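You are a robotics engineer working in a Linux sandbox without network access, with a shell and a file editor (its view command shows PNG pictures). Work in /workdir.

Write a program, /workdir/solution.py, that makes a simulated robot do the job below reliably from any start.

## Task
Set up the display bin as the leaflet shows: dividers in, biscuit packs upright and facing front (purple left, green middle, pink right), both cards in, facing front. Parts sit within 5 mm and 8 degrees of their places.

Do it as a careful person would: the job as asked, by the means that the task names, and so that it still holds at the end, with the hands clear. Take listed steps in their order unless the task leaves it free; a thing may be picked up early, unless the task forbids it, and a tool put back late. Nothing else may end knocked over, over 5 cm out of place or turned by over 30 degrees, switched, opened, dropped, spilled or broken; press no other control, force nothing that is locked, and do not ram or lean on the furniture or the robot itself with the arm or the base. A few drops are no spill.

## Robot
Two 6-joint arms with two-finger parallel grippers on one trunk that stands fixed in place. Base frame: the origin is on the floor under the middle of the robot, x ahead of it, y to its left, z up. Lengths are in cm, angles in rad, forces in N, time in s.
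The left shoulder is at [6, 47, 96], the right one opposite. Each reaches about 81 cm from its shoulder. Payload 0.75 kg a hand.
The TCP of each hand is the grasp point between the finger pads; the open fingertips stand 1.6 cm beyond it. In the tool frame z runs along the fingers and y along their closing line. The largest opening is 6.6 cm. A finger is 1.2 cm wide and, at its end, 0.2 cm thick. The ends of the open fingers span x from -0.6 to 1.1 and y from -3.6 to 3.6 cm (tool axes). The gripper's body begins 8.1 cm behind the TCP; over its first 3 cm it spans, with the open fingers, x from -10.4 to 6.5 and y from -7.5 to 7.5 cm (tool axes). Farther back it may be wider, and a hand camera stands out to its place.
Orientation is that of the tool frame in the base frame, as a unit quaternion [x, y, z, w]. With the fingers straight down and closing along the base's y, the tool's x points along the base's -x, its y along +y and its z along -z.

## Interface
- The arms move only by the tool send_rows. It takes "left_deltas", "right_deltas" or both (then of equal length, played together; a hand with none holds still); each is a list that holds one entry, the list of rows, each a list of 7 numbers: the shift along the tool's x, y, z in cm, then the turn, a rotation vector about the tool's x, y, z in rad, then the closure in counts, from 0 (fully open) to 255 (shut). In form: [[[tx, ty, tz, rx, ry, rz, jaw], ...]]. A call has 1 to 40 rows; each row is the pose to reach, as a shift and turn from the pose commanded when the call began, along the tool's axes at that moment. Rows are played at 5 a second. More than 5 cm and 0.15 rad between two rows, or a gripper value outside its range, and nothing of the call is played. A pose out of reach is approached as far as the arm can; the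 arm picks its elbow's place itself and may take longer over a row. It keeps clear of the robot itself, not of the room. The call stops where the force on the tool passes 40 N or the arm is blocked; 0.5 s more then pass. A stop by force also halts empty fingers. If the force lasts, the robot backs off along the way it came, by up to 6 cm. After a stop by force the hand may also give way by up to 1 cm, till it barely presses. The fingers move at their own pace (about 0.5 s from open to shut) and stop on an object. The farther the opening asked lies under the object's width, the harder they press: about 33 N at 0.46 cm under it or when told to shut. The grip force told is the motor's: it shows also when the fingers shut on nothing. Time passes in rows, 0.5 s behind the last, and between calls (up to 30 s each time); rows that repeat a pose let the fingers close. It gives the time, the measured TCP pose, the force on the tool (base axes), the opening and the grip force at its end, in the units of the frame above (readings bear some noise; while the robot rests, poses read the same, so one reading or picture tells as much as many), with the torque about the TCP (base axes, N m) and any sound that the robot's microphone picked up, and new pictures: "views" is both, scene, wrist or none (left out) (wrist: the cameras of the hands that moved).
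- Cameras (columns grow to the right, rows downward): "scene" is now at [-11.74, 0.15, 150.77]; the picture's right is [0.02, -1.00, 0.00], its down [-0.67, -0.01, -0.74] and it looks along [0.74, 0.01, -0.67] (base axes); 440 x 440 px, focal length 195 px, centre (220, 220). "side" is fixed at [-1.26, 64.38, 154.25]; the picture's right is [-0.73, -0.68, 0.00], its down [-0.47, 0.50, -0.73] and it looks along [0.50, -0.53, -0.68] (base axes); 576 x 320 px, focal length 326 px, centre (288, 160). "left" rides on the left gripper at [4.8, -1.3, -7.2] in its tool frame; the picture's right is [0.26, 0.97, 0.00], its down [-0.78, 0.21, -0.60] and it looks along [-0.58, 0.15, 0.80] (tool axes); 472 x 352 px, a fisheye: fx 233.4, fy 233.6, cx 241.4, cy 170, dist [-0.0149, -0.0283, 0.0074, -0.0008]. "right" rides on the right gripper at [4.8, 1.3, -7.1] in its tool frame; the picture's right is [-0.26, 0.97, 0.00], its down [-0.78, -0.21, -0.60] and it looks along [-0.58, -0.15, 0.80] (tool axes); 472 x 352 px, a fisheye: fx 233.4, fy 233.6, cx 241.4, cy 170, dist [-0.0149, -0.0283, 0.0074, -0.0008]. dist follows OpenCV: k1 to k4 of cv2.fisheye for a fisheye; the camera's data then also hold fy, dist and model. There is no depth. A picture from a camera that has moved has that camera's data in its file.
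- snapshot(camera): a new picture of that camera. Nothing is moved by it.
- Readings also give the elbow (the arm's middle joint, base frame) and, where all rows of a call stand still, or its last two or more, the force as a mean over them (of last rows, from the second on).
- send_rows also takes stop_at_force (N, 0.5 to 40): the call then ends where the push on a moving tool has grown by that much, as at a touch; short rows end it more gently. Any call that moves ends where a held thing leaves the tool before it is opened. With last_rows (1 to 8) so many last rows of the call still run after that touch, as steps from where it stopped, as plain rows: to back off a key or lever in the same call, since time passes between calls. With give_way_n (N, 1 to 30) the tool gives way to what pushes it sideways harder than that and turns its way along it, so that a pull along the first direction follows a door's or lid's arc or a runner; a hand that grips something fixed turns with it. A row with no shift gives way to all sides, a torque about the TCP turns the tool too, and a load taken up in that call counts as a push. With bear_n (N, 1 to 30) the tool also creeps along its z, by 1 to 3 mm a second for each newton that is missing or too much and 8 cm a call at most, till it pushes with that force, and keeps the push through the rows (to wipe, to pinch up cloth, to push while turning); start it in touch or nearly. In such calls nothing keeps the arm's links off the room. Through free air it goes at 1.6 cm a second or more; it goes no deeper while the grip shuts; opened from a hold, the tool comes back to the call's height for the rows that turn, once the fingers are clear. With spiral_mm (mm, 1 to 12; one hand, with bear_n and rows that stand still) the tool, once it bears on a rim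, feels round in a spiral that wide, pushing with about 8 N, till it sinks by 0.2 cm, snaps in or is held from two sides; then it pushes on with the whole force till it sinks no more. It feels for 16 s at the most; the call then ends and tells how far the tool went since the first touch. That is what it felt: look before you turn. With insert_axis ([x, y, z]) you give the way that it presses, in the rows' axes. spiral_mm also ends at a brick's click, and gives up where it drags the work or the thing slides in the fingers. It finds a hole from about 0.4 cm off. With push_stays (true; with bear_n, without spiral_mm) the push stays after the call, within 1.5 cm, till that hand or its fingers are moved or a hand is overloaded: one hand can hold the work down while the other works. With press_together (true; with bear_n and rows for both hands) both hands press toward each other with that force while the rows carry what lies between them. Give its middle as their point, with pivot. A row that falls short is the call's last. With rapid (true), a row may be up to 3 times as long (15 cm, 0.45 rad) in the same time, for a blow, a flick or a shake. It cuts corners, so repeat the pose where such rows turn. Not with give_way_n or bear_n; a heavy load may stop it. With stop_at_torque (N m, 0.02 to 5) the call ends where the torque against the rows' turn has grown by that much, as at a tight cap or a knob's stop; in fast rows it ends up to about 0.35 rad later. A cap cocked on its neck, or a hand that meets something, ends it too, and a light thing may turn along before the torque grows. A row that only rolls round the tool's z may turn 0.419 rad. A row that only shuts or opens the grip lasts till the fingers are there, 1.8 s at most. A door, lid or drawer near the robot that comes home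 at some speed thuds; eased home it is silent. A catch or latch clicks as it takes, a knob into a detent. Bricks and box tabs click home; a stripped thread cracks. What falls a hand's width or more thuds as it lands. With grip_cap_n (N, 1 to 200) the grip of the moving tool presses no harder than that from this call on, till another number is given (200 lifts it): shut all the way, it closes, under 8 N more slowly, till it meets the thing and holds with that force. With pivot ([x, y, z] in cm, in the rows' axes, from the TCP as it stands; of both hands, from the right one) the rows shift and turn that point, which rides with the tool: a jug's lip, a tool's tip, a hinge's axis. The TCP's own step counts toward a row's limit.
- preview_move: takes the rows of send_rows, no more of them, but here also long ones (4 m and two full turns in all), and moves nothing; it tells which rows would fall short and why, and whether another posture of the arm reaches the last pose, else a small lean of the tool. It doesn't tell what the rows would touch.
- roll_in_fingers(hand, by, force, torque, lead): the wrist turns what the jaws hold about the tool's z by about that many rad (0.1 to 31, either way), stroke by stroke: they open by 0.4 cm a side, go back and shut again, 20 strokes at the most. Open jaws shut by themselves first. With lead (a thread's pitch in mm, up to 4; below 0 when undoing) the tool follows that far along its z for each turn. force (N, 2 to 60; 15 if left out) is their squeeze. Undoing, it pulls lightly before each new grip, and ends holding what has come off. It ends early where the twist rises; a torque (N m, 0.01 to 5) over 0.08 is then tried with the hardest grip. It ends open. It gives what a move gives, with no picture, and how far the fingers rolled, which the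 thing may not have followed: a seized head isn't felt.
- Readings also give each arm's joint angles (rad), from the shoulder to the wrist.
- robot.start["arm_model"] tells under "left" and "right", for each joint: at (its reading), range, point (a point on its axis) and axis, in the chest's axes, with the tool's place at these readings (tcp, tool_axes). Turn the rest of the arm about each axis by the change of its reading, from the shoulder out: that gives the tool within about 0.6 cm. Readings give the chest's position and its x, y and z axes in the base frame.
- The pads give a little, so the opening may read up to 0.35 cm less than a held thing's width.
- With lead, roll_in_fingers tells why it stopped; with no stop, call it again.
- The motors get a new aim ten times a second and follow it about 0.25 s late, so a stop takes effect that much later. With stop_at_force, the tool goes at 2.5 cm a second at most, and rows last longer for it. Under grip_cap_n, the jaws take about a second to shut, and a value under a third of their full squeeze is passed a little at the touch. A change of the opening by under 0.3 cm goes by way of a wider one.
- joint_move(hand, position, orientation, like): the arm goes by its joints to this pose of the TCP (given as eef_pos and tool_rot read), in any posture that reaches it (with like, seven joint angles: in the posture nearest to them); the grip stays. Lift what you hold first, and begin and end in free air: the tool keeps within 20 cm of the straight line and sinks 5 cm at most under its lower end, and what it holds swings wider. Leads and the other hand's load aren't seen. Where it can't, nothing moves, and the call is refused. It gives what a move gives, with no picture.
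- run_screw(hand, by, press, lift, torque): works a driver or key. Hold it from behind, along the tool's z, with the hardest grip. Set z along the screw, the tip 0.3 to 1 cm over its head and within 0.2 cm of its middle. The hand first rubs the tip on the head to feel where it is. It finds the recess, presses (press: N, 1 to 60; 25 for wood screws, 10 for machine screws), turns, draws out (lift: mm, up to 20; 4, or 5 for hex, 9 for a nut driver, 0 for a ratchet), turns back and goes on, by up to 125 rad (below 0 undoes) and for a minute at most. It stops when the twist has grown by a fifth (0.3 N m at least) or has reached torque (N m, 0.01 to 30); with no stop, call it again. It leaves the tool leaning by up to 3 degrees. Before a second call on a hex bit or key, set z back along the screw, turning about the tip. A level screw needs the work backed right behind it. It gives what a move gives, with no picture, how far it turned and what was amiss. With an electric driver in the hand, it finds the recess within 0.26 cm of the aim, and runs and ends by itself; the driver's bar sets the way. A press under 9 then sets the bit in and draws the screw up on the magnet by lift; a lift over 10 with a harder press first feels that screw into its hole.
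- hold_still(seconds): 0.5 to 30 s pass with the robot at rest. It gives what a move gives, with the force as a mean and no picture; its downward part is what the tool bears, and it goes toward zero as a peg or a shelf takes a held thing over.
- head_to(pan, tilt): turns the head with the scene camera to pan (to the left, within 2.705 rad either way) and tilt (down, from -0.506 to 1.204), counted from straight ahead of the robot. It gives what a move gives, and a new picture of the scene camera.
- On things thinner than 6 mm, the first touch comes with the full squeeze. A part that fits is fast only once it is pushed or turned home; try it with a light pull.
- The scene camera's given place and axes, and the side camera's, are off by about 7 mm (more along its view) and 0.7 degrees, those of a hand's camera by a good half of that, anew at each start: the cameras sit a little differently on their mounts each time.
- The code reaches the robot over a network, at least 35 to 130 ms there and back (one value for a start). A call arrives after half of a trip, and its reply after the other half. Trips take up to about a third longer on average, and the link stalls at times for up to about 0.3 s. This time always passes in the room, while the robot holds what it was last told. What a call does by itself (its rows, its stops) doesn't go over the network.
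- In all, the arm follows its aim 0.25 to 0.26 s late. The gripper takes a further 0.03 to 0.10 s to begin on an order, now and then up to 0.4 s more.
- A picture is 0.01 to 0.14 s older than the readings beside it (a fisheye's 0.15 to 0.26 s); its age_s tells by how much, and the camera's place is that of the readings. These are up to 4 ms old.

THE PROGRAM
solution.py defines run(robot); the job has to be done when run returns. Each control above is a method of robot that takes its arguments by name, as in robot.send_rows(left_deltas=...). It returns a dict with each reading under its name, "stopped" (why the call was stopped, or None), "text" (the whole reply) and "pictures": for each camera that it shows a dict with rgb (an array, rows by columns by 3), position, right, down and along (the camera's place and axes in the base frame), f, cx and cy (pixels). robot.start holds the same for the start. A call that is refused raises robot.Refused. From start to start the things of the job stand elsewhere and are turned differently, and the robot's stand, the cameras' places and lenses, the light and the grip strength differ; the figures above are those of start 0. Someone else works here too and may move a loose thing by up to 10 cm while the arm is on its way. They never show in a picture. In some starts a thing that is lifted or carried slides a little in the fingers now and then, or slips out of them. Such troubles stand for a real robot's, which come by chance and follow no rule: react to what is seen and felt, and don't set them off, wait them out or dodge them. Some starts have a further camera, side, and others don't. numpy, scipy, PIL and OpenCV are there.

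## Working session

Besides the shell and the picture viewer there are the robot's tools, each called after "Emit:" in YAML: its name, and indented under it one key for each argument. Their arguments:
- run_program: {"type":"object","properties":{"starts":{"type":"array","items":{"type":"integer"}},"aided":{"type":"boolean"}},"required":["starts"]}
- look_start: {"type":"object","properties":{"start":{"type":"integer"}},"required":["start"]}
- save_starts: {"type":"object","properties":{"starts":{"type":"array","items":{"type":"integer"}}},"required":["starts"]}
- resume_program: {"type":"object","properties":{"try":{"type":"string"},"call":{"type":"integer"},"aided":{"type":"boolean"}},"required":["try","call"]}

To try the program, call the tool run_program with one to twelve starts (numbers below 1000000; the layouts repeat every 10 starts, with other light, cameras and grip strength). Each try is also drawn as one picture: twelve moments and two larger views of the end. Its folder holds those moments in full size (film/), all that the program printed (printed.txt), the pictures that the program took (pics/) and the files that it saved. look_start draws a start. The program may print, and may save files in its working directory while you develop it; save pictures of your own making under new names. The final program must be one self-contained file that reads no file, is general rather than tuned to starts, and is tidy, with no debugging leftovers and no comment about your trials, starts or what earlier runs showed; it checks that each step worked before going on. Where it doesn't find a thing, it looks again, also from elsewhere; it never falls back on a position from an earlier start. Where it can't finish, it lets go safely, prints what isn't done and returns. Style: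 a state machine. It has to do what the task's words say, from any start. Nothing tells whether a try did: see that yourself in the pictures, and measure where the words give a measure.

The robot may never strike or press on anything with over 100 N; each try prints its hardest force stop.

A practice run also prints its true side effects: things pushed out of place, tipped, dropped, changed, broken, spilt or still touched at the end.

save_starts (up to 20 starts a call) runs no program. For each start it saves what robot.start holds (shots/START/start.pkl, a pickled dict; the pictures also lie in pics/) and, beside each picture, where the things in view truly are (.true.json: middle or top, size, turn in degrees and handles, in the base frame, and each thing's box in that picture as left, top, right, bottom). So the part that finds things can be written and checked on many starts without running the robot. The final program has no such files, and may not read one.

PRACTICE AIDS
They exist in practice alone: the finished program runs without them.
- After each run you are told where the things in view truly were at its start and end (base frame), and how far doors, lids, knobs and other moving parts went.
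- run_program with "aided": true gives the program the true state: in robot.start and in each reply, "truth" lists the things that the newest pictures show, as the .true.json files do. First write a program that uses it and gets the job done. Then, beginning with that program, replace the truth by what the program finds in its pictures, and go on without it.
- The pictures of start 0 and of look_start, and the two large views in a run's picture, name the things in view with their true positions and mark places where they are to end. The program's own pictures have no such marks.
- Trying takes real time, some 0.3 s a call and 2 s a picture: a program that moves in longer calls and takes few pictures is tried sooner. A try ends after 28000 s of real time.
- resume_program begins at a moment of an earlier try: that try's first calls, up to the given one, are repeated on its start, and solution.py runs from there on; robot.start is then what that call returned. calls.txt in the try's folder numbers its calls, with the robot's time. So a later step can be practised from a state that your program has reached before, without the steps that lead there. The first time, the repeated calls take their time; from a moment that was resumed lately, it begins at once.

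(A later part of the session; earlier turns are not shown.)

```bash
cd /workdir; cat src/c_vision.py src/d_shapes.py
```

```text
# ---------------------------------------------------------------- pictures

# Each kind of edge is a fall, from inside to outside, of one of these mixes of red, green and blue.
KINDS = {
    "dark": lambda r, g, b: -np.sqrt(np.maximum(np.maximum(r, g), b)) / 4,
    "light": lambda r, g, b: np.sqrt((r + g + b) / 3) / 4,
    "grey": lambda r, g, b: 3 * (b - r) / (r + g + b),
    "white": lambda r, g, b: np.sqrt(np.minimum(np.minimum(r, g), b)) / 7,
    "purple": lambda r, g, b: 2.5 * (b - g) / (r + g + b),
    "green": lambda r, g, b: 2.5 * (g - r) / (r + g + b),
    "pink": lambda r, g, b: 3.5 * (b - g) / (r + g + b),
    "yellow": lambda r, g, b: 4 * (g - b - 1.2 * np.maximum(0, r - g)) / cv2.blur(r + g + b, (25, 25)),
    "red": lambda r, g, b: 3 * (r - 2 * g + b) / cv2.blur(r + g + b, (25, 25)),
}
# Nearer than this, the shapes' own roughness counts for more than the pixels do.
NEAREST = 19.0


def sample(image, uv):
    """Values of an image at any array of pixel positions."""
    points = np.asarray(uv, np.float32).reshape(-1, 2)
    padded = np.resize(points, (len(points) // 250 + 1, 250, 2))
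    values = cv2.remap(image, padded, None, cv2.INTER_LINEAR, borderMode=cv2.BORDER_REPLICATE)
    return values.reshape(-1, *image.shape[2:])[:len(points)].reshape(*np.shape(uv)[:-1], *image.shape[2:])


class Edges:
    """Points on a thing's edges, with the edge's direction, the way inward and the edge's kind."""

    def __init__(self, points=(), along=(), inward=(), kinds=()):
        self.points, self.along, self.inward = (np.reshape(a, (-1, 3)).astype(float) for a in (points, along, inward))
        self.kinds = np.asarray(kinds, "U8")

    @staticmethod
    def line(a, b, count, inward, kind):
        a, b = np.asarray(a, float), np.asarray(b, float)
        points = a + (b - a) * ((np.arange(count) + 0.5) / count)[:, None]
        return Edges(points, [unit(b - a)] * count, [unit(inward)] * count, [kind] * count)

    @staticmethod
    def join(parts):
        return Edges(*(np.concatenate(field) for field in zip(*(part.fields() for part in [Edges(), *parts]))))

    def fields(self):
        return self.points, self.along, self.inward, self.kinds

    def __getitem__(self, keep):
        return Edges(*(field[keep] for field in self.fields()))

    def at(self, pose):
        R = pose[:3, :3]
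        return Edges(carry(pose, self.points), self.along @ R.T, self.inward @ R.T, self.kinds)


class Lens:
    """The fisheye of a hand's camera."""

    def __init__(self, picture):
        self.focal = np.array([picture["f"], picture["fy"]])
        self.centre = np.array([picture["cx"], picture["cy"]])
        self.bend = np.r_[picture["dist"][::-1], 1.0]
        self.frame = np.zeros(np.shape(picture["rgb"])[:2], np.uint8)
        cv2.circle(self.frame, tuple(int(c) for c in self.centre), 230, 1, -1)
        self.frame[:3] = self.frame[-3:] = self.frame[:, :3] = self.frame[:, -3:] = 0

    def project(self, points):
        """Pixels of points given in the camera's frame."""
        radius = np.hypot(points[..., 0], points[..., 1]) + 1e-9
        angle = np.minimum(np.arctan2(radius, points[..., 2]), 1.5)
        scale = angle * np.polyval(self.bend, angle * angle) / radius
        return self.centre + self.focal * points[..., :2] * scale[..., None]

    def rays(self, uv):
        xy = (uv - self.centre) / self.focal
        bent = np.linalg.norm(xy, axis=-1) + 1e-9
        angle = np.minimum(bent, 1.3)
        for _ in range(8):
            angle = np.minimum(bent / np.polyval(self.bend, angle * angle), 1.5)
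        return np.concatenate([xy * (np.sin(angle) / bent)[..., None], np.cos(angle)[..., None]], -1)

    def free(self, mount, width):
        """The part of the picture that the hand itself does not cover."""
        to_camera, covered = inv(mount), np.zeros_like(self.frame)
        for piece in finger_hulls(width):
            for face in carry(to_camera, piece)[ConvexHull(piece).simplices]:
                rim = np.linspace(face, np.roll(face, 1, 0), 6).transpose(1, 0, 2)[::-1].reshape(-1, 3)
                cv2.fillPoly(covered, [self.project(rim).round().astype(np.int32)], 1)
        rail = self.project(carry(to_camera, np.linspace([-3.2, -14, -6.3], [-3.2, 14, -6.3], 20)))
        cv2.fillPoly(covered, [np.r_[rail, rail[::-1] + [0, 400]].round().astype(np.int32)], 1)
        return (self.frame > cv2.dilate(covered, np.ones((5, 5), np.uint8))).astype(np.float32)


class View:
    """A picture of a hand's camera, with the arm's state when it was taken."""

    def __init__(self, arm, picture):
        self.arm, self.lens, self.q, self.width = arm, arm.lens, arm.q, arm.width
        self.rgb = cv2.GaussianBlur(np.asarray(picture["rgb"], np.float32), (0, 0), 0.8) + 6
        self.maps = {}
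        self.refresh()

    def refresh(self):
        """Takes over the arm's newest calibration."""
        self.pose = self.arm.true_pose(self.q) @ self.arm.mount
        self.free = self.lens.free(self.arm.mount, self.width)

    @property
    def eye(self):
        return self.pose[:3, 3]

    def map(self, kind):
        if kind not in self.maps:
            self.maps[kind] = KINDS[kind](*cv2.split(self.rgb))
        return self.maps[kind]

    def pixels(self, points):
        return self.lens.project(carry(inv(self.pose), points))

    def match(self, edges, reach, free):
        """Seeks edges (in the camera's frame) across their direction, up to reach pixels away.

        Returns the normal of the plane of sight through each edge found, a weight for it,
        and which edges lie in the free part of the picture.
        """
        uv = self.lens.project(edges.points)
        tangent = unit(self.lens.project(edges.points + 0.01 * edges.along) - uv)
        normal = tangent[:, ::-1] * [-1, 1]
        inside = ((self.lens.project(edges.points + 0.01 * edges.inward) - uv) * normal).sum(1)
        normal *= np.where(inside > 0, -1, 1)[:, None]
        steps = np.arange(-reach - 1, reach + 1.01, 0.5)
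        across = uv[:, None] + steps[:, None] * normal[:, None]
        probes = across[:, :, None] + np.array([-1.5, 0, 1.5])[:, None] * tangent[:, None, None]
        profile = np.zeros(across.shape[:2])
        for kind in set(edges.kinds):
            profile[edges.kinds == kind] = sample(self.map(kind), probes[edges.kinds == kind]).mean(2)
        fall, steps = profile[:, :-4] - profile[:, 4:], steps[2:-2]
        peak = (fall[:, 1:-1] >= fall[:, :-2]) & (fall[:, 1:-1] > fall[:, 2:]) & (sample(free, across[:, 3:-3]) > 0.99)
        merit = np.where(peak, fall[:, 1:-1] * np.exp(-(steps[1:-1] / reach) ** 2), -1)
        row, best = np.arange(len(uv)), merit.argmax(1)
        a, b, c = (fall[row, best + i] for i in range(3))
        offset = steps[best + 1] + 0.5 * np.clip(0.5 * (a - c) / np.minimum(a - 2 * b + c, -1e-9), -1, 1)
        found = uv + offset[:, None] * normal
        seen = sample(free, uv) > 0.99
        planes = unit(np.cross(self.lens.rays(found - tangent), self.lens.rays(found + tangent)))
        return planes, np.clip(b / 0.25, 0, 1) * (merit[row, best] > 0.03) * seen, seen


class Fit:
    """Fits the edges of a shape to pictures.

    shape(eye, view) gives the edges that show from the eye, in the thing's frame. The pose
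    starts from, and is held by the deviations sigma (along the thing's own axes) near, the guess.
    screens holds, for each view, the solids that may hide edges.
    """

    def __init__(self, shape, views, guess, sigma, reaches=(8, 5, 3, 2.5), screens=(), own=False):
        self.pose = guess
        prior = np.diag(1 / np.asarray(sigma) ** 2)
        for reach in reaches:
            sights = [self.sight(shape, view, reach, solids, own) for view, solids in itertools.zip_longest(views, screens)]
            points, eyes, planes, weights = (np.concatenate(field) for field in zip(*sights))
            scale = max(0.5, reach / 3.5)
            for _ in range(3):
                R, lines = self.pose[:3, :3], carry(self.pose, points) - eyes
                ranges = np.linalg.norm(lines, axis=1).clip(0 if own else NEAREST)
                normals = planes * (views[0].lens.focal[0] / ranges)[:, None]
                misses = (lines * normals).sum(1)
                J = np.c_[normals @ R, np.cross(points, normals @ R)]
                W = weights / (1 + (misses / scale) ** 2) ** 2 / (2 * scale) ** 2
                self.information, self.slope = J.T @ (J * W[:, None]), J.T @ (W * misses)
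                pull = prior @ to_six(inv(guess) @ self.pose)
                step = -np.linalg.solve(self.information + prior, self.slope + pull)
                self.slope = self.slope + self.information @ step
                self.pose = self.pose @ from_six(step)
        self.count = len(points)
        self.hits = float((np.minimum(2 * weights, 1) * (np.abs(misses) < max(1.2, 0.4 * reaches[-1]))).sum())
        self.score = self.hits / max(self.count, 1)
        self.sigma = np.sqrt(np.diag(np.linalg.inv(self.information + prior)))

    def sight(self, shape, view, reach, screens, own):
        camera = view.arm.mount if own else view.pose
        edges = shape(carry(inv(self.pose), camera[:3, 3]), view)
        if screens is not None:
            edges = edges[~screens.hide(carry(self.pose, edges.points), camera[:3, 3])]
        free = view.lens.frame.astype(np.float32) if own else view.free
        planes, weights, seen = view.match(edges.at(inv(camera) @ self.pose), reach, free)
        return edges.points[seen], np.tile(camera[:3, 3], (seen.sum(), 1)), planes[seen] @ camera[:3, :3].T, weights[seen]


def sharpness(edges, eye, sigma):
    """How well these edges, seen from the eye (both in the thing's frame), pin down a pose that is known to sigma."""
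    lines = edges.points - eye
    normals = unit(np.cross(lines, edges.along)) * (100 / np.linalg.norm(lines, axis=1))[:, None]
    J = np.c_[normals, np.cross(edges.points, normals)] * sigma
    return np.linalg.slogdet(np.eye(6) + J.T @ J)[1] / 2


def seek(shape, views, guess, moves, width, screens=None):
    """The three best of many moves of a guess, judged by the contrast this far to both sides of the shape's edges."""
    scores = np.zeros(len(moves))
    for view in views:
        edges = shape(carry(inv(guess), view.eye), view)
        if screens is not None:
            edges = edges[~screens.hide(carry(guess, edges.points), view.eye)]
        to_camera = (inv(view.pose) @ guess @ moves).astype(np.float32)
        for kind in set(edges.kinds):
            some = edges[edges.kinds == kind]
            sides = np.array([some.points + width * some.inward, some.points - width * some.inward], np.float32)
            uv = view.lens.project(sides[:, None] @ to_camera[:, :3, :3].transpose(0, 2, 1) + to_camera[:, None, :3, 3])
            inside, outside = sample(view.map(kind), uv)
            scores += (np.clip(inside - outside, -0.1, 0.4) * sample(view.free, uv).min(0)).sum(1)
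    return guess @ moves[np.argsort(-scores)[:3]]


def slides(cm, step, degrees):
    """Shifts along x and y, and turns about z, that cover a range."""
    count, turns = round(cm / step), round(degrees / (6 * step))
    shifts = np.tile(np.eye(4), ((2 * count + 1) ** 2, 1, 1))
    shifts[:, :2, 3] = grid(*[np.arange(-count, count + 1) * step] * 2)
    return np.concatenate([shifts @ turn("z", 6 * step * i) for i in range(-turns, turns + 1)])


def plan_view(view, height, low, high, scale):
    """The picture laid onto a level plane; rows run along x and columns along y.

    Returns the colours, where they are known, and the place of every pixel.
    """
    x, y = np.meshgrid(*(np.arange(a, b, 1 / scale) for a, b in zip(low, high)), indexing="ij")
    points = np.stack([x, y, np.full_like(x, height)], -1)
    uv = view.pixels(points).astype(np.float32)
    steep = unit(view.eye - points)[..., 2] > 0.4
    known = (cv2.remap(view.free, uv, None, cv2.INTER_LINEAR) > 0.99) & steep
    return cv2.remap(view.rgb, uv, None, cv2.INTER_LINEAR), known, points


# ---------------------------------------------------------------- shapes

FLAVOURS = {"purple": (0.43, 0.27, 0.68), "green": (0.33, 0.62, 0.27), "pink": (0.93, 0.43, 0.63)}
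# Half sizes of a pack, and of the biscuits inside its thin rim.
PACK, CORE = np.array([3.8, 2.9, 1.05]), np.array([2.6, 1.9, 1.0])
BISCUITS = ((-0.25, -1.28, 0.97), (1.38, -0.88, 1.11))
# Half sizes of the flat parts, and the kind of edge that they make.
PLATES = {"ticket": ([4.25, 2.5, 0.15], "white"), "divider": ([8.9, 3.1, 0.15], "yellow"),
          "header": ([8.0, 3.75, 0.15], "red")}
BEVEL = np.array([0.07, 0.06, 0.03])
# The bin and the rack have x toward their back, y to the left and z up from the table.
UPRIGHT = frame(np.array([[0, 0, -1], [-1, 0, 0], [0, 1, 0]]))
RACK = np.array([6.15, 6.4, 2.0])
STOCK = ("ticket", "divider", "divider", "header")
PITCH, RIB, EAVE, RIDGE, RIB_END, SLOT, WALL = 3.2, 0.43, 2.655, 3.48, 12.71, 4.265, 6.7
FLOOR, SEAT = np.array([9.42, 13.18, 0.2]), 0.4


def finger_edges(width):
    parts = []
    for side in (1, -1):
        at = lambda x, out, z: [x, side * (width / 2 + out + 0.02), z]
        parts += [Edges.line(at(-0.24, 0, 1.35), at(-2.536, 0.636, -5), 16, [1, 0, 0], "dark"),
                  Edges.line(at(0.61, 0, 1.62), at(0.01, 0, 1.63), 5, [0, 0, -1], "dark"),
                  Edges.line(at(0.76, 0.256, 1.62), at(1.62, 1.94, -2.5), 14, [-1, -0.3 * side, 0], "dark")]
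    return Edges.join(parts)


def pillow(x, y):
    """Half the thickness of a pack."""
    return (PACK[2] * np.clip(1 - np.abs(x / 3.6) ** 2.2, 0, 1) ** 1.25
            * np.clip(1 - np.abs(y / 2.9) ** 8.6, 0, 1) ** 5.8)


def pack_print():
    """The edges of the print on a pack's face, with the face's normal at each."""
    parts = [Edges.line([2.82 * s, -2, 0], [2.82 * s, 2, 0], 8, [-s, 0, 0], "white") for s in (1, -1)]
    parts.append(Edges.line([-2.3, 1.55, 0], [0, 1.55, 0], 4, [0, -1, 0], "white"))
    for (x, y, radius), (first, last) in zip(BISCUITS, ((85, 310), (-105, 140))):
        angles = np.radians(np.linspace(first, last, 10))
        out = np.c_[np.cos(angles), np.sin(angles), 0 * angles]
        parts.append(Edges([x, y, 0] + radius * out, np.cross([0, 0, 1], out), out, ["white"] * 10))
    edges = Edges.join(parts)
    x, y, _ = edges.points.T
    edges.points[:, 2] = pillow(x, y)
    normals = unit(np.c_[pillow(x - 0.1, y) - pillow(x + 0.1, y), pillow(x, y - 0.1) - pillow(x, y + 0.1), 0 * x + 0.2])
    for direction in (edges.along, edges.inward):
        direction[:, 2] = -(direction[:, :2] * normals[:, :2]).sum(1) / normals[:, 2]
    return edges, normals


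PRINT, PRINT_NORMALS = pack_print()


def print_shape(eye, view=None):
    return PRINT[(unit(eye - PRINT.points) * PRINT_NORMALS).sum(1) > 0.4]


def pack_shape(flavour):
    def shape(eye, view=None):
        parts = [print_shape(eye)]
        for s in (1, -1):
            if abs(eye[2]) > 0.65 * (3.75 - s * eye[0]):
                parts.append(Edges.line([3.75 * s, -2.6, 0], [3.75 * s, 2.6, 0], 8, [-s, 0, 0], flavour))
            if abs(eye[2]) > 0.9 * (2.87 - s * eye[1]):
                for end in (1, -1):
                    parts.append(Edges.line([3.0 * end, 2.87 * s, 0], [3.6 * end, 2.87 * s, 0], 2, [0, -s, 0], flavour))
        return Edges.join(parts)
    return shape


def outline(low, high, eye, kind, spacing=0.8):
    """The edges of a box that stand against what is behind it."""
    low, high, parts = np.asarray(low, float), np.asarray(high, float), []
    for axis in range(3):
        j, k = (axis + 1) % 3, (axis + 2) % 3
        for sj, sk in itertools.product((1, -1), repeat=2):
            a = low.copy()
            a[j], a[k] = (high if sj > 0 else low)[j], (high if sk > 0 else low)[k]
            b = a.copy()
            b[axis] = high[axis]
            count = int((high[axis] - low[axis]) / spacing)
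            if count and (sj * (eye[j] - a[j]) > 0) != (sk * (eye[k] - a[k]) > 0):
                parts.append(Edges.line(a, b, count, -sj * np.eye(3)[j] - sk * np.eye(3)[k], kind))
    return Edges.join(parts)


def plate_shape(kind):
    half, edge = np.subtract(PLATES[kind][0], BEVEL), PLATES[kind][1]
    return lambda eye, view=None: outline(np.negative(half), half, eye, edge, 0.5)


def ticket_shape(eye, view=None):
    """The yellow price box and the red band on the ticket's face, or its outline where the face does not show."""
    if unit(eye)[2] < 0.3:
        return plate_shape("ticket")(eye)
    parts = []
    for left, bottom, right, top, kind in ((0.74, -2.03, 3.83, 0.32, "yellow"), (-3.97, 1.44, 3.97, 2.27, "red")):
        corners = np.array([[left, bottom, 0.15], [right, bottom, 0.15], [right, top, 0.15], [left, top, 0.15]])
        for a, b in zip(corners, np.roll(corners, -1, 0)):
            parts.append(Edges.line(a, b, int(np.linalg.norm(b - a) / 0.4), np.cross([0, 0, 1], b - a), kind))
    return Edges.join(parts)


def rack_shape(eye, view=None):
    return outline(-RACK * [1, 1, 0], RACK, eye, "dark", 0.4)


def groove(index, along=0.0, lean=0.0):
    """The pose, in the rack's frame, of the plate that stands in this groove."""
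    return shift(3.0 * index - 4.5, along, 1.2) @ turn("y", lean) @ UPRIGHT @ shift(y=PLATES[STOCK[index]][0][1] - 0.7)


def group_shape(members):
    """The shape of several things, given as (kind, pose), that may hide each other."""
    solids = [(RIBS if kind == "bin" else SOLIDS[kind]).at(pose) for kind, pose in members]
    others = [sum(solids[:i] + solids[i + 1:], Solids()) for i in range(len(members))]

    def shape(eye, view=None):
        parts = [SHAPES[kind](carry(inv(pose), eye)).at(pose) for kind, pose in members]
        return Edges.join([edges[~screens.hide(edges.points, eye)] for edges, screens in zip(parts, others)])
    return shape


def bin_model():
    """All edges of the bin's ribs and floor, the side of its rib that each is on, and its role."""
    parts, sides, roles = [], [], []

    def add(role, side, *line):
        parts.append(Edges.line(*line))
        sides.extend([side] * line[2])
        roles.extend([role] * line[2])

    for x, s in itertools.product((np.arange(6) - 2.5) * PITCH, (1, -1)):
        face, down = x + s * RIB, np.array([s * RIB, 0, EAVE - RIDGE])
        for a, b in ((0.4 - RIB_END, -SLOT - 0.7), (0.7 - SLOT, SLOT - 0.7), (SLOT + 0.7, RIB_END - 0.4)):
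            add("ridge", s, [x, a, RIDGE], [x, b, RIDGE], 4, down, "light")
            add("roof", s, [face, a, EAVE], [face, b, EAVE], 4, -down, "light")
        for y, t in itertools.product((SLOT, -SLOT), (1, -1)):
            add("roof", s, [face, y + 0.19 * t, EAVE], [x, y + 0.4 * t, RIDGE], 2, [0, t, 0], "light")
            add("face", s, [face, y + 0.15 * t, 1.0], [face, y + 0.15 * t, 2.5], 2, [0, t, 0], "light")
        for t in (1, -1):
            add("roof", s, [face, t * RIB_END, EAVE], [x, t * RIB_END, RIDGE], 2, [0, -t, 0], "grey")
            add("face", s, [face, t * RIB_END, 0.6], [face, t * RIB_END, EAVE], 3, [0, -t, 0], "grey")
    x, y, z = FLOOR
    for s in (1, -1):
        add("floor", 0, [0.5 - x, s * y, z], [x - 0.5, s * y, z], 14, [0, -s, 0], "grey")
        for t in (1, -1):
            add("floor", 0, [s * x, t * (y - 0.5), z], [s * x, t * 5.5, z], 6, [-s, 0, 0], "grey")
    return Edges.join(parts), np.array(sides), np.array(roles)


BIN_EDGES, BIN_SIDES, BIN_ROLES = bin_model()
RIBS = sum((Solids.box([x - RIB, -RIB_END, 0], [x + RIB, RIB_END, RIDGE],
                       [([s * (RIDGE - EAVE), 0, RIB], [x, 0, RIDGE]) for s in (1, -1)])
            for x in (np.arange(6) - 2.5) * PITCH), Solids())


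def bin_shape(eye, view=None):
    points = BIN_EDGES.points
    sight = unit(eye - points)
    roof = lambda s: (sight[:, 0] * s * (RIDGE - EAVE) + sight[:, 2] * RIB) / np.hypot(RIDGE - EAVE, RIB)
    shows = np.select([BIN_ROLES == "ridge", BIN_ROLES == "roof", BIN_ROLES == "face"],
                      [(roof(BIN_SIDES) > 0.25) & (roof(-BIN_SIDES) < 0), roof(BIN_SIDES) > 0.25,
                       sight[:, 0] * BIN_SIDES > 0.2], True)
    behind = points - sight * ((points[:, 2] - FLOOR[2]) / sight[:, 2])[:, None]
    against_table = (np.abs(behind[:, 1]) > FLOOR[1] + 0.15) & (sight[:, 1] * points[:, 1] < 0)
    shows &= (BIN_EDGES.kinds != "grey") | (BIN_ROLES == "floor") | against_table
    edges = BIN_EDGES[shows]
    return edges[~RIBS.hide(edges.points, eye)]


# The leaflet's frame lies at the middle of its foot; it leans back.
LEAFLET, LEAFLET_UP = 21.0, np.array([0.5, 0, 0.866])
LEAFLET_EDGES = Edges.join([Edges.line([0, -LEAFLET, 0], [0, LEAFLET, 0], 40, LEAFLET_UP, "white"),
                            *(Edges.line([0, y, 0], [0, y, 0] + 14 * LEAFLET_UP, 14, [0, -y, 0], "white")
                              for y in (LEAFLET, -LEAFLET))])

SHAPES = {"leaflet": lambda eye, view=None: LEAFLET_EDGES, "bin": bin_shape, "rack": rack_shape, **{kind: pack_shape(kind) for kind in FLAVOURS},
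          "ticket": ticket_shape, "divider": plate_shape("divider"), "header": plate_shape("header")}
BOXES = {"bin": ([-10.6, -13.3, 0], [10.8, 13.3, 7.5]), "rack": (-RACK * [1, 1, 0], RACK),
         **{kind: (-PACK, PACK) for kind in FLAVOURS},
         **{kind: (np.negative(half), half) for kind, (half, _) in PLATES.items()}}
SOLIDS = {**{kind: Solids.box(*box) for kind, box in BOXES.items()},
          "bin": Solids.box(*BOXES["bin"], [([-0.33, 0, 1], [0, 0, 7.0])]),
          "leaflet": Solids.box([-0.7, -LEAFLET - 1, 0], [25, LEAFLET + 1, 32], [(np.cross(LEAFLET_UP, [0, 1, 0]), [-0.7, 0, 0])])}


class Place:
    """A place in the bin: what goes there, its pose in the bin's frame, and the gates on the way down.

    A gate is a height over the seat at which the part is lined up before it enters something narrow.
    """

    def __init__(self, kind, name, x, y, foot, rims, degrees=0):
        self.kind, self.name, self.gates = kind, name, [rim + 0.6 - foot for rim in rims]
        self.approach, self.ledge = max(self.gates[0] + 1.5, 9 - foot), RIDGE if kind in FLAVOURS else rims[-1]
        self.seat = flat(x, y, foot + BOXES[kind][1][1], degrees) @ UPRIGHT

    def admits(self, grip):
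        """Whether a hand that holds the part with this grip stays clear of the bin."""
        tips, body = carry(self.seat @ grip, fingers(2 * BOXES[self.kind][1][2])), carry(self.seat @ grip, HAND_SKIN)
        beside = (np.abs(tips[:, 1] - self.seat[1, 3]) > SLOT - 0.2) & (self.kind in FLAVOURS)
        return abs(grip[2, 1]) > 0.9 and body[:, 2].min() > WALL - 0.4 and (tips[:, 2] > np.where(beside, WALL, self.ledge - 0.3)).all()


# In the leaflet's order; each column is filled from the back.
PLACES = [Place("divider", "left divider", 0, SLOT, SEAT, (WALL, RIDGE), -90),
          Place("divider", "right divider", 0, -SLOT, SEAT, (WALL, RIDGE), -90),
          *(Place(flavour, f"{flavour} pack {row + 1}", (row - 2) * PITCH, (1 - column) * 2 * SLOT, SEAT, (WALL,))
            for column, flavour in enumerate(FLAVOURS) for row in range(4, -1, -1)),
          Place("ticket", "price ticket", -9.85, 0, 0.6, (3.4,)),
          Place("header", "header card", 10.18, 0, 5.0, (7.3,))]


# ---------------------------------------------------------------- finding things on the table

TABLE_LOW, TABLE_HIGH = np.array([14.0, -66.0]), np.array([92.0, 66.0])


def pack_paper(x, y):
    """How white a pack's face is, from 0 to 1."""
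    white = ((np.abs(x) < 2.82) & (np.abs(y) < 2.75)).astype(np.float32)
    white[(np.abs(x + 1.16) < 1.29) & (np.abs(y - 1.91) < 0.36)] = 0.25
    white[(np.abs(x + 0.5) < 1.85) & (np.abs(y - 0.86) < 0.41)] = 0.7
    for cx, cy, radius in BISCUITS:
        white[np.hypot(x - cx, y - cy) < radius] = 0.15
    return white


def peaks(score, radius, least):
    """Indices of the local maxima above a least value, best first."""
    top = (score >= cv2.dilate(score, np.ones((2 * radius + 1,) * 2, np.uint8))) & (score > least)
    return sorted(map(tuple, np.argwhere(top)), key=lambda index: -score[index])


def flavour_at(view, pose):
    """The flavour whose colour the end bands of a pack at this pose have, or None."""
    bands = grid([-3.2, 3.2], np.linspace(-2.3, 2.3, 8), [0.1])
    paper = np.array([[-2.1, -0.9, 0], [-2.0, -1.6, 0], [-1.6, -2.0, 0], [1.0, 1.6, 0], [2.2, 0.9, 0], [0.7, 1.9, 0]])
    paper[:, 2] = pillow(paper[:, 0], paper[:, 1])
    white = np.median(sample(view.rgb, view.pixels(carry(pose, paper))), 0)
    colours = sample(view.rgb, view.pixels(carry(pose, bands))) / white
    chroma = colours - colours.mean(1, keepdims=True)
    for name, colour in FLAVOURS.items():
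        tint = unit(np.subtract(colour, np.mean(colour)))
        if np.mean((unit(chroma) @ tint > 0.92) & (chroma @ tint > 0.1)) > 0.35:
            return name
    return None


def spot_packs(view, height):
    """Rough poses of what looks like a pack lying face up with its middle at this height."""
    rgb, known, points = plan_view(view, height + 0.6, TABLE_LOW, TABLE_HIGH, 3)
    image = np.sqrt(rgb.min(2))
    x, y = np.meshgrid(*[np.arange(-15, 16) / 3] * 2, indexing="ij")
    angles, scores = np.arange(0, 360, 15), []
    for c, s in zip(np.cos(np.radians(angles)), np.sin(np.radians(angles))):
        along, up = c * x + s * y, c * y - s * x
        window = ((np.abs(along) < 4.0) & (np.abs(up) < 3.6)).astype(np.float32)
        window /= window.sum()
        pattern = cv2.GaussianBlur(pack_paper(along, up), (0, 0), 0.9)
        pattern -= (pattern * window).sum()
        level = cv2.filter2D(image, -1, window)
        contrast = np.sqrt(np.maximum(cv2.filter2D(image * image, -1, window) - level * level, 0) + 0.3)
        score = cv2.filter2D(image, -1, pattern * window / np.sqrt((pattern ** 2 * window).sum())) / contrast
        scores.append(score * (cv2.filter2D(known.astype(np.float32), -1, window) > 0.85))
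    spots = []
    for index in peaks(np.max(scores, 0), 6, 0.56):
        around = np.array([score[index] for score in scores])
        best = [i for i in np.argsort(-around) if around[i] >= max(around[i - 1], np.roll(around, -1)[i])]
        spots += [flat(*points[index][:2], height, angles[i]) for i in best[:2]]
    return spots


def spot_bin(view, table):
    """Rough poses of grey patches as large as the bin."""
    rgb, known, points = plan_view(view, table + 2, TABLE_LOW, TABLE_HIGH, 1)
    grey = np.where(known, np.where(np.abs(KINDS["grey"](*cv2.split(rgb + 1))) < 0.3, 1, -1), 0).astype(np.float32)
    x, y = np.meshgrid(*[np.arange(-20, 21.0)] * 2, indexing="ij")
    angles, scores = np.arange(-42, 43, 6), []
    for c, s in zip(np.cos(np.radians(angles)), np.sin(np.radians(angles))):
        outside = np.maximum(np.abs(c * x + s * y) - FLOOR[0], np.abs(c * y - s * x) - FLOOR[1])
        pattern = np.select([outside < 0, outside < 3.5], [1.0, -1.3])
        scores.append(cv2.filter2D(grey, -1, (pattern / np.abs(pattern).sum()).astype(np.float32)))
    return [flat(*points[index][:2], table, angles[np.argmax([s[index] for s in scores])])
            for index in peaks(np.max(scores, 0), 6, 0.45)]


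def spot_rack(view, table):
    """Rough places of yellow patches as large as the dividers."""
    rgb, known, points = plan_view(view, table + 5.5, TABLE_LOW, TABLE_HIGH, 2)
    yellow = ((KINDS["yellow"](*cv2.split(rgb / (rgb.sum(2, keepdims=True) + 1) + 1e-4)) > 0.6) & known).astype(np.uint8)
    count, labels, stats, _ = cv2.connectedComponentsWithStats(cv2.morphologyEx(yellow, cv2.MORPH_OPEN, np.ones((3, 3))))
    spots = []
    for label in np.argsort(-stats[1:, cv2.CC_STAT_AREA])[:2] + 1:
        patch = points[labels == label]
        if len(patch) > 120:
            x, y = np.linalg.eigh(np.cov(patch[:, :2].T))[1][:, 0]
            spots.append(flat(*patch.mean(0)[:2], table, np.degrees(np.arctan(y / x))))
    return spots
```

```bash
cd /workdir; cat src/e_world.py src/f_room.py
```

```text
# ---------------------------------------------------------------- what is known


class Thing:
    """Something of the job. While a hand holds it, grasp is its pose in the tool frame."""

    def __init__(self, kind, pose):
        self.kind, self.pose, self.grasp = kind, pose, None
        self.rest = 1.03 if kind in FLAVOURS else 0.0
        self.credit = self.setbacks = 0

    @property
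    def shape(self):
        return SHAPES[self.kind]

    @property
    def skin(self):
        return skin(*BOXES[self.kind], 2.0)

    @property
    def half(self):
        return np.asarray(BOXES[self.kind][1])

    @property
    def flip(self):
        """The turn that brings a lying thing's z up."""
        return turn("x", 0 if self.pose[2, 2] > 0 else 180)

    @property
    def by_edges(self):
        """Whether it is held by two edges and not by its faces."""
        return abs(self.grasp[1, 2]) < 0.7

    @property
    def width(self):
        """The thing's size along the closing line of the hand that holds it."""
        return 2 * self.half[1 if self.by_edges else 2]

    @property
    def solids(self):
        return SOLIDS[self.kind].at(self.pose)


class Calibration:
    """A Kalman filter over both arms' errors, the table's height and the things that lie still on it."""

    def __init__(self, arms, table):
        self.arms, self.marks = arms, []
        self.fixed = len(arms) * len(ERROR_SIZES) + 1
        self.mean = np.r_[np.zeros(self.fixed - 1), table]
        self.cov = np.eye(self.fixed)

    @property
    def table(self):
        return self.mean[self.fixed - 1]

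    def terms(self, arm):
        first = self.arms.index(arm) * len(ERROR_SIZES)
        return slice(first, first + len(ERROR_SIZES))

    def place(self, thing):
        first = self.fixed + 3 * self.marks.index(thing)
        return slice(first, first + 3)

    def grow(self, mean, sigma):
        self.mean = np.r_[self.mean, mean]
        self.cov = np.pad(self.cov, (0, len(mean))) + np.diag(np.r_[np.zeros(len(self.cov)), sigma] ** 2)

    def shrink(self, part):
        self.mean = np.delete(self.mean, part)
        self.cov = np.delete(np.delete(self.cov, part, 0), part, 1)

    def release(self, *things):
        """Forgets that things lie still (all of them if none is named)."""
        for thing in things or list(self.marks):
            if thing in self.marks:
                self.shrink(self.place(thing))
                self.marks.remove(thing)

    def effects(self, view):
        """The shift and turn of the view's camera for each error of its arm."""
        arm = view.arm
        poses = [arm.true_pose(view.q, arm.error + step) @ arm.mount
                 for step in np.r_[[0 * arm.error], 0.01 * np.eye(len(arm.error))]]
        return np.array([np.r_[(P - poses[0])[:3, 3], rotvec(P[:3, :3] @ poses[0][:3, :3].T)] for P in poses[1:]]).T / 0.01

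    def doubt(self, view):
        """How far off the camera's height over the table and its tilt may be, in cm and in degrees."""
        J = np.zeros((6, len(self.mean)))
        J[:, self.terms(view.arm)], J[2, self.fixed - 1] = self.effects(view), -1
        sigma = np.sqrt(np.diag(J @ self.cov @ J.T))
        return sigma[2] + 0.1, np.degrees(sigma[3:5].max()) + 0.2

    def fuse(self, view, sightings):
        """Takes in (thing, fit) pairs of one view. Returns the things that do rest flat on the table."""
        arm, effects, to_camera = view.arm, self.effects(view), inv(view.pose)
        for thing, fit in sightings:
            if thing not in self.marks:
                self.marks.append(thing)
                self.grow([*fit.pose[:2, 3], heading(fit.pose)], [20, 20, 60])
        self.grow(np.zeros(6), spread(0.05, 0.1))

        def camera(mean):
            pose = arm.true_pose(view.q, mean[self.terms(arm)]) @ arm.mount
            return frame(rot(mean[-3:]) @ pose[:3, :3], pose[:3, 3] + mean[-6:-3])

        def resting(thing, mean):
            x, y, degrees = mean[self.place(thing)]
            return flat(x, y, mean[self.fixed - 1] + thing.rest, degrees)

        def update(thing, seen, noise):
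            mean = self.mean
            for _ in range(3):
                eye, pose = camera(mean), resting(thing, mean)
                lever = np.eye(6)
                lever[:3, 3:] = np.cross(np.eye(3), pose[:3, 3] - eye[:3, 3]).T
                J = np.zeros((6, len(mean)))
                J[:, self.terms(arm)], J[:, -6:], J[2, self.fixed - 1] = lever @ effects, lever, -1
                J[[0, 1, 5], self.place(thing)] = -np.diag([1, 1, np.radians(1)])
                J = np.kron(np.eye(2), pose[:3, :3].T) @ J
                miss = to_six(inv(pose) @ eye @ seen) - J @ (mean - self.mean)
                weight = np.linalg.inv(J @ self.cov @ J.T + noise)
                gain = self.cov @ J.T @ weight
                mean = self.mean - gain @ miss
            if miss @ weight @ miss > 25:
                return False
            self.mean, self.cov = mean, self.cov - gain @ J @ self.cov
            self.cov = (self.cov + self.cov.T) / 2
            return True

        agreed = []
        for thing, fit in sorted(sightings, key=lambda pair: -pair[1].hits):
            noise = np.linalg.inv(fit.information + np.diag(spread(5.0, 20.0) ** -2))
            seen = to_camera @ fit.pose @ from_six(-noise @ fit.slope)
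            noise = noise + np.diag(spread(0.04, 0.2 if thing.kind == "bin" else 0.8) ** 2)
            if not update(thing, seen, noise):
                part = self.place(thing)
                self.cov[part, part] += np.diag([20.0, 20.0, 60.0]) ** 2
                if not update(thing, seen, noise):
                    thing.pose = fit.pose
                    continue
            agreed.append(thing)
        view.pose = camera(self.mean)
        self.shrink(slice(-6, None))
        for thing, _ in sightings:
            if thing not in agreed:
                self.release(thing)
        for thing in self.marks:
            thing.pose = resting(thing, self.mean)
        for each in self.arms:
            each.error = self.mean[self.terms(each)]
        return agreed


def calibrate_mount(arm, views):
    """Finds where the camera truly sits on the hand from the fingers in its pictures."""
    to_camera = inv(arm.mount)
    fit = Fit(lambda eye, view: finger_edges(view.width).at(to_camera), views, arm.mount, spread(0.4, 0.4),
              (30, 25, 20, 14, 10, 6, 4, 3, 3), own=True)
    if fit.score > 0.5:
        arm.mount = arm.mount @ inv(fit.pose) @ arm.mount
    return fit.score > 0.5


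# ---------------------------------------------------------------- the room

TABLE = 74.0
PLATFORM = Solids.box([-60, -80, 0], [17.5, 80, 83.5]) + Solids.box([-30, -12, 0], [-3, 12, 170])
# The middle of the far side of the table, which the hands keep out of until the leaflet has been found.
BACKDROP = Solids.box([67, -27, 0], [100, 27, 100])
# Joint angles of the left arm; the right arm takes their mirror image.
HOME = (-0.1, -0.25, 2.0, 0.0, 1.25, 0.0)
SURVEY = ((-0.02, 0.45, 1.33, -0.02, 0.66, -2.36), (-0.1, 0.61, 1.02, -0.35, 1.16, -1.65),
          (-0.23, 0.1, 1.94, -0.69, 0.73, -1.63), (-0.67, 0.58, 1.12, -0.54, 1.6, -0.6),
          (-0.36, 0.12, 1.77, -0.02, 1.72, 0.7), (-0.6, 0.33, 1.65, 0.47, 1.6, 1.39),
          (-0.25, 0.68, 0.94, 0.65, 1.33, 2.21), (-0.51, 0.22, 1.73, 0.6, 0.75, 2.25))
# The line of sight, in the tool frame, that runs through the free part of a hand's picture.
SIGHT = unit([-0.25, 0, 1])


def posture(arm, joints):
    return np.multiply(joints, [arm.sign, 1, 1, arm.sign, 1, arm.sign])


def effort(q, start):
    return float(np.linalg.norm((q - start) * [2, 2, 1.5, 0.7, 0.7, 0.5]))


def solids_of(things, without=()):
    return sum((thing.solids for thing in things if thing and thing not in without), Solids())


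class Room:
    """Where everything is, and how the arms get about and look at it."""

    def __init__(self, robot):
        self.robot = robot
        self.arms = self.left, self.right = [Arm(robot, side) for side in ("left", "right")]
        self.calibration = Calibration(self.arms, TABLE)
        self.bin = self.rack = self.leaflet = self.lead = None
        self.packs, self.stock, self.placed = [], {}, {}
        self.bin_in_doubt = False

    @property
    def table(self):
        return self.calibration.table

    @property
    def top(self):
        """The table as a solid."""
        return Solids.box([0, -150, 0], [200, 150, self.table])

    @property
    def holder(self):
        return next((arm for arm in self.arms if arm.held), None)

    def missing(self, kind):
        """How many parts of a kind are not accounted for."""
        known = [*self.packs, *self.stock.values(), *self.placed.values(), self.left.held, self.right.held]
        return max(0, sum(place.kind == kind for place in PLACES) - sum(thing.kind == kind for thing in known if thing))

    def other(self, arm):
        return self.right if arm is self.left else self.left

    def level(self, pose):
        return flat(*pose[:2, 3], self.table, heading(pose))

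    def nearer(self, pose):
        return self.left if pose[1, 3] > 0 else self.right

    def clutter(self, without=()):
        """The robot's platform and everything that stands on the table."""
        things = [self.bin, self.rack, *self.packs, *self.stock.values(), *self.placed.values()]
        return PLATFORM + (self.leaflet.solids if self.leaflet else BACKDROP) + solids_of(things, without)

    def obstacles(self, arm):
        other = self.other(arm)
        return self.clutter() + self.top + other.body() + solids_of([other.held])

    def screens(self, arm, without=()):
        """What may stand between the arm's camera and what it looks at."""
        things = [self.rack, *self.stock.values(), *self.placed.values(), self.left.held, self.right.held]
        return self.other(arm).body() + solids_of(things, without)

    # ------------------------------------------------------------ getting about

    def route(self, arm, q):
        """A list of joint angles that leads to q well clear of everything, or None."""
        obstacles, home = self.obstacles(arm), posture(arm, HOME)
        ends = [(arm.skin(end), obstacles.clearance(arm.skin(end))) for end in (arm.goal, q)]

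        def clear(point, margin):
            points = arm.skin(point)
            near = min(room + 0.15 * max(0, np.linalg.norm(points - end, axis=1).max() - 5) for end, room in ends)
            return obstacles.clearance(points) > min(near - 0.3, margin)

        def lifted(end, by):
            return [end - [0, by, 0, 0, 0, 0]] if by else []

        ways = sorted(itertools.product((0, 1), (0, 0.15, 0.4), (0, 0.15, 0.4)), key=sum)
        for margin, (by_home, first, last) in itertools.product((2.2, 0.8), ways):
            stops = [arm.goal, *lifted(arm.goal, first), *[home] * by_home, *lifted(q, last), q]
            path = [point for a, b in zip(stops, stops[1:]) for point in arm.joint_path(b, a)]
            if all(clear(point, margin) for point in path):
                return path
        return None

    def travel(self, arm, q):
        if q is None:
            raise Trouble(f"the {arm.side} hand cannot reach its goal")
        if arm.lost:
            arm.sync()
        other = self.other(arm)
        path = self.route(arm, q) if other.body().clearance(arm.skin(q)) > 1.0 else None
        if path is None and not other.held:
            self.park(other)
            path = self.route(arm, q)
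        if path is None:
            raise Trouble(f"the {arm.side} hand has no free way")
        if not arm.follow(path):
            raise Trouble(f"the {arm.side} hand was stopped on its way")

    def go(self, arm, pose):
        self.travel(arm, arm.joints_for(pose, 0.04))

    def park(self, arm):
        home = posture(arm, HOME)
        if arm.lost:
            arm.sync()
        if effort(arm.goal, home) > 0.01:
            arm.follow(self.route(arm, home) or arm.joint_path(home))

    def viewpoints(self, arm, target, toward, distance, subjects):
        """Joint angles from which the camera looks at a target from about the given side, best first.

        Where subjects are given, as (thing, sigma), the viewpoints are ranked by how well they measure them.
        """
        eye, found = arm.mount[:3, 3], []
        sight = unit(SIGHT - [0, eye[1] / distance, 0])
        base = np.stack([unit(np.cross([0, 1, 0], sight)), unit(np.cross(sight, np.cross([0, 1, 0], sight))), sight])
        toward = unit(toward)
        across = unit(np.cross([0.01, 0, 1], toward))
        free = cv2.erode(arm.lens.free(arm.mount, WIDEST), np.ones((15, 15)))
        screens = [self.screens(arm, [thing]) for thing, _ in subjects]
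        for a, b in grid(*[np.arange(-3, 4) * 0.22] * 2):
            back = unit(toward + a * across + b * np.cross(toward, across))
            down, spot, open_edges = unit(back * back[2] - [0.01, 0, 1]), target + distance * back, []
            for (thing, sigma), solids in zip(subjects, screens):
                edges = thing.shape(carry(inv(thing.pose), spot))
                open_edges.append((thing.pose, sigma, edges[~solids.hide(carry(thing.pose, edges.points), spot)]))
            for roll in np.radians(np.arange(-180, 180, 20)):
                R = rot(back * roll) @ np.stack([down, np.cross(-back, down), -back], 1) @ base
                tool = frame(R, spot - R @ eye)
                if arm.reserve(tool) > 1.0:
                    cost = (1 if subjects else 4) * np.hypot(a, b) + 0.15 * effort(arm.solve(tool), arm.goal)
                    for pose, sigma, edges in open_edges:
                        uv = arm.lens.project(carry(inv(tool @ arm.mount) @ pose, edges.points))
                        cost -= sharpness(edges[sample(free, uv) > 0.99], carry(inv(pose), spot), sigma)
                    found.append((cost, tool))
        obstacles, hand = self.obstacles(arm), self.other(arm).body()
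        for _, tool in sorted(found, key=lambda pair: pair[0]):
            q = arm.joints_for(tool)
            if (q is not None and obstacles.clearance(arm.skin(q)) > 2.0
                    and (subjects or not hand.hide(target[None], carry(tool, eye))[0])):
                yield q

    def look(self, arm):
        reply = self.robot.hold_still(seconds=0.5)
        for each in self.arms:
            each.note(reply)
        return View(arm, self.robot.snapshot(camera=arm.side)["pictures"][arm.side])

    def aim_at(self, arm, target, toward, distance, subjects=()):
        """Moves the camera to see a target from about the given side."""
        arm.opening = WIDEST
        for scale in (1, 1.2, 0.8, 1.45):
            for q in itertools.islice(self.viewpoints(arm, np.asarray(target), toward, scale * distance, subjects), 8):
                if self.route(arm, q):
                    return self.travel(arm, q)
        raise Trouble(f"the {arm.side} camera finds no place to look from")

    def look_at(self, arm, target, toward, distance, subjects=()):
        self.aim_at(arm, target, toward, distance, subjects)
        return self.look(arm)

    def views_of(self, arm, target, sides, distance):
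        """Pictures of a target, one after the other, from those of the given sides that the arm can get to."""
        for x, y, z in sides:
            try:
                yield self.look_at(arm, target, (x, y * arm.sign, z), distance)
            except Trouble as trouble:
                print(trouble)

    def tour(self, arm):
        """Pictures that together cover the arm's half of the table."""
        arm.opening = WIDEST
        for joints in SURVEY:
            if self.route(arm, posture(arm, joints)):
                self.travel(arm, posture(arm, joints))
                yield self.look(arm)

    # ------------------------------------------------------------ reading pictures

    def observe(self, view):
        """Updates what lies on the table, and the calibration, from one picture. Returns what was seen."""
        view.refresh()
        sightings = self.sight_packs(view)
        seen = self.calibration.fuse(view, sightings) if sightings else []
        for pack in list(self.packs):
            if pack in seen:
                pack.credit = min(pack.credit + 1, 2)
            elif self.should_show(view, pack) or pack.credit == 0:
                pack.credit -= 1
                if pack.credit <= 0:
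                    self.forget(pack)
        fit = self.sight_bin(view)
        if fit:
            self.bin = self.bin or Thing("bin", fit.pose)
            seen += self.calibration.fuse(view, [(self.bin, fit)])
        self.follow_bin()
        return seen

    def forget(self, pack):
        self.calibration.release(pack)
        if pack in self.packs:
            self.packs.remove(pack)
            self.lead = pack.pose if pack.credit >= 0 else self.lead

    def should_show(self, view, thing):
        corners = carry(thing.pose, grid([-4.5, 0, 4.5], [-3.5, 0, 3.5], [0.5]))
        line = view.eye - thing.pose[:3, 3]
        screens = self.screens(view.arm) + solids_of([self.bin])
        return (np.linalg.norm(line) < 40 and unit(line)[2] > 0.6 and sample(view.free, view.pixels(corners)).min() > 0.99
                and not screens.hide(corners, view.eye).any())

    def sight_packs(self, view):
        cm, degrees = self.calibration.doubt(view)
        taken, held = solids_of([self.bin, self.rack]), solids_of([self.left.held, self.right.held])
        sightings = []
        for guess in [pack.pose for pack in self.packs] + spot_packs(view, self.table + 1.03):
            line = view.eye - guess[:3, 3]
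            if (unit(line)[2] < 0.45 or taken.clearance(guess[None, :3, 3]) < 1.5
                    or (taken + held).hide(guess[None, :3, 3], view.eye)[0]
                    or any(apart(guess, fit.pose)[0] < 4 for _, fit in sightings)):
                continue
            off = cm + np.linalg.norm(line) * np.radians(degrees) * 0.7
            sigma = spread([1 + off, 1 + off, off], [degrees + 1, degrees + 1, 8])
            fit = Fit(print_shape, [view], guess, sigma, (np.clip(150 / np.linalg.norm(line), 4, 9), 4, 3))
            flavour = fit.score > 0.65 and fit.count > 15 and flavour_at(view, fit.pose)
            if not flavour:
                continue
            fit = Fit(SHAPES[flavour], [view], fit.pose, sigma, (3, 2.5))
            if fit.score < 0.72 or fit.count < 35:
                continue
            near = [pack for pack in self.packs if pack.kind == flavour and apart(pack.pose, fit.pose)[0] < 5]
            if not near:
                near = [Thing(flavour, fit.pose)]
                self.packs += near
            if all(near[0] is not thing for thing, _ in sightings):
                sightings.append((near[0], fit))
        return sightings

    def sight_bin(self, view):
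        """Fits the bin's own edges. An empty bin that has been moved is sought; others have to be where they are thought."""
        known = self.placed or self.bin in self.calibration.marks
        guesses = [self.bin.pose] if known or (self.bin and not self.bin_in_doubt) else spot_bin(view, self.table)[:1]
        if not guesses or np.linalg.norm(guesses[0][:3, 3] - view.eye) > 40:
            return None
        cm, degrees = self.calibration.doubt(view)
        sigma = spread([1.0, 1.0, cm + 0.2], [degrees + 0.2, degrees + 0.2, 4])
        starts = [(0, 0, 0)] if known else grid([-3.2, -1.6, 0, 1.6, 3.2], [-1.2, 0, 1.2], [-3, 3])
        screens, reaches = [self.screens(view.arm)], (6, 4, 3, 2.5) if self.placed else (10, 7, 5, 3, 2.5)
        fit = max((Fit(bin_shape, [view], guesses[0] @ flat(x, y, 0, angle), sigma, reaches, screens)
                   for x, y, angle in starts), key=lambda fit: fit.hits)
        least = 40 if self.placed else 60 if known else 110
        return fit if fit.score > 0.6 and fit.hits > least else None

    def sight_display(self, view, cm):
        """Fits the bin together with the plates in it, up to so many cm from where it is thought. Returns its pose or None."""
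        plates = {place: thing for place, thing in self.placed.items() if place.kind in PLATES}
        members, screens = [(place.kind, place.seat) for place in plates], self.screens(view.arm, plates.values())
        starts = [self.bin.pose]
        if cm and members:
            starts += list(seek(group_shape(members), [view], self.bin.pose, slides(cm, 0.8, min(3 * cm, 20)), 0.4, screens))
        shape, sigma = group_shape([("bin", np.eye(4)), *members]), spread([1.5, 1.5, 0.15], [0.4, 0.4, 6])
        fit = max((Fit(shape, [view], start, sigma, (9, 6, 5, 5), [screens]) for start in starts), key=lambda fit: fit.hits)
        print("  display %.2f/%d" % (fit.score, fit.count), (to_six(inv(self.bin.pose) @ fit.pose) * [10, 10, 10, 57, 57, 57]).round(1))
        return self.level(fit.pose) if fit.score > 0.45 and fit.hits > 40 else None

    def move_bin(self, pose):
        self.calibration.release(self.bin)
        self.bin.pose = self.level(pose)
        self.follow_bin()

    def move_rack(self, pose):
        self.rack.pose = self.level(pose)
        for index, plate in self.stock.items():
            plate.pose = self.rack.pose @ groove(index)

    def follow_bin(self):
        for place, thing in self.placed.items():
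            thing.pose = self.bin.pose @ place.seat

    def sight_rack(self, views, cm):
        """Fits the rack, and then each plate that is still in it, to pictures. Returns whether it showed."""
        left = list(self.stock if self.rack else range(len(STOCK)))
        shape = group_shape([("rack", np.eye(4))] + [(STOCK[index], groove(index)) for index in left])
        guesses = [self.rack.pose] if self.rack else [guess for view in views for guess in spot_rack(view, self.table)]
        sigma = spread([2, 2, 0.2], [0.7, 0.7, 10])
        fits = [Fit(shape, views, start, sigma, (10, 7, 5, 4, 4))
                for guess in guesses[:2] for start in seek(shape, views, guess, slides(cm, 1.0, 24), 0.8)]
        fit = max(fits, key=lambda fit: fit.hits, default=None)
        if fit is None or fit.score < 0.37 or fit.hits < 30:
            return False
        self.rack = self.rack or Thing("rack", fit.pose)
        self.stock = {index: Thing(STOCK[index], fit.pose) for index in left}
        self.move_rack(fit.pose)
        fit = self.refit(self.rack, views, spread([0.5, 0.5, 0.1], [0.3, 0.3, 3]), (7, 5, 3))
        print("  rack %.2f/%d" % (fit.score, fit.count), (to_six(inv(self.rack.pose) @ fit.pose) * [10, 10, 10, 57, 57, 57]).round(1))
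        if fit.score > 0.6 and fit.hits > 30:
            self.move_rack(fit.pose)
        for index in self.stock:
            self.sight_plate(index, views)
        return True

    def sight_plate(self, index, views):
        """Finds how a plate leans in its groove. Returns whether it showed."""
        plate, sigma = self.stock[index], spread([0.7, 0.07, 0.12], [2, 1, 0.7])
        fit = self.refit(plate, views, sigma, (8, 5, 4, 3), [self.rack.pose @ groove(index, *place) for place in grid([-0.6, 0.6], [-6, 0, 6])])
        print("  plate", index, "%.2f/%d" % (fit.score, fit.count), (to_six(inv(self.rack.pose @ groove(index)) @ fit.pose) * [10, 10, 10, 57, 57, 57]).round(1))
        if fit.score > 0.45:
            plate.pose = fit.pose
        return fit.score > 0.45

    def sight_leaflet(self, views):
        """Seeks the leaflet behind the bin."""
        start = seek(SHAPES["leaflet"], views, flat(self.bin.pose[0, 3] + 20, self.bin.pose[1, 3], self.table, 0), slides(7, 1.0, 0), 0.8)
        fit = Fit(SHAPES["leaflet"], views, start[0], spread([2, 2, 0.2], [0.3, 0.3, 4]), (10, 7, 5, 4))
        print("  leaflet %.2f/%d" % (fit.score, fit.count), fit.pose[:3, 3], heading(fit.pose))
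        if fit.score > 0.4:
            self.leaflet = Thing("leaflet", self.level(fit.pose))

    def refit(self, thing, views, sigma, reaches, starts=()):
        """The best fit of a thing, from where it is thought to be or from the given poses."""
        ribs = RIBS.at(self.bin.pose) if self.bin else Solids()
        screens = [self.screens(view.arm, [thing]) + ribs for view in views]
        fits = [Fit(thing.shape, views, start, sigma, reaches, screens) for start in list(starts) or [thing.pose]]
        return max(fits, key=lambda fit: fit.hits)
```

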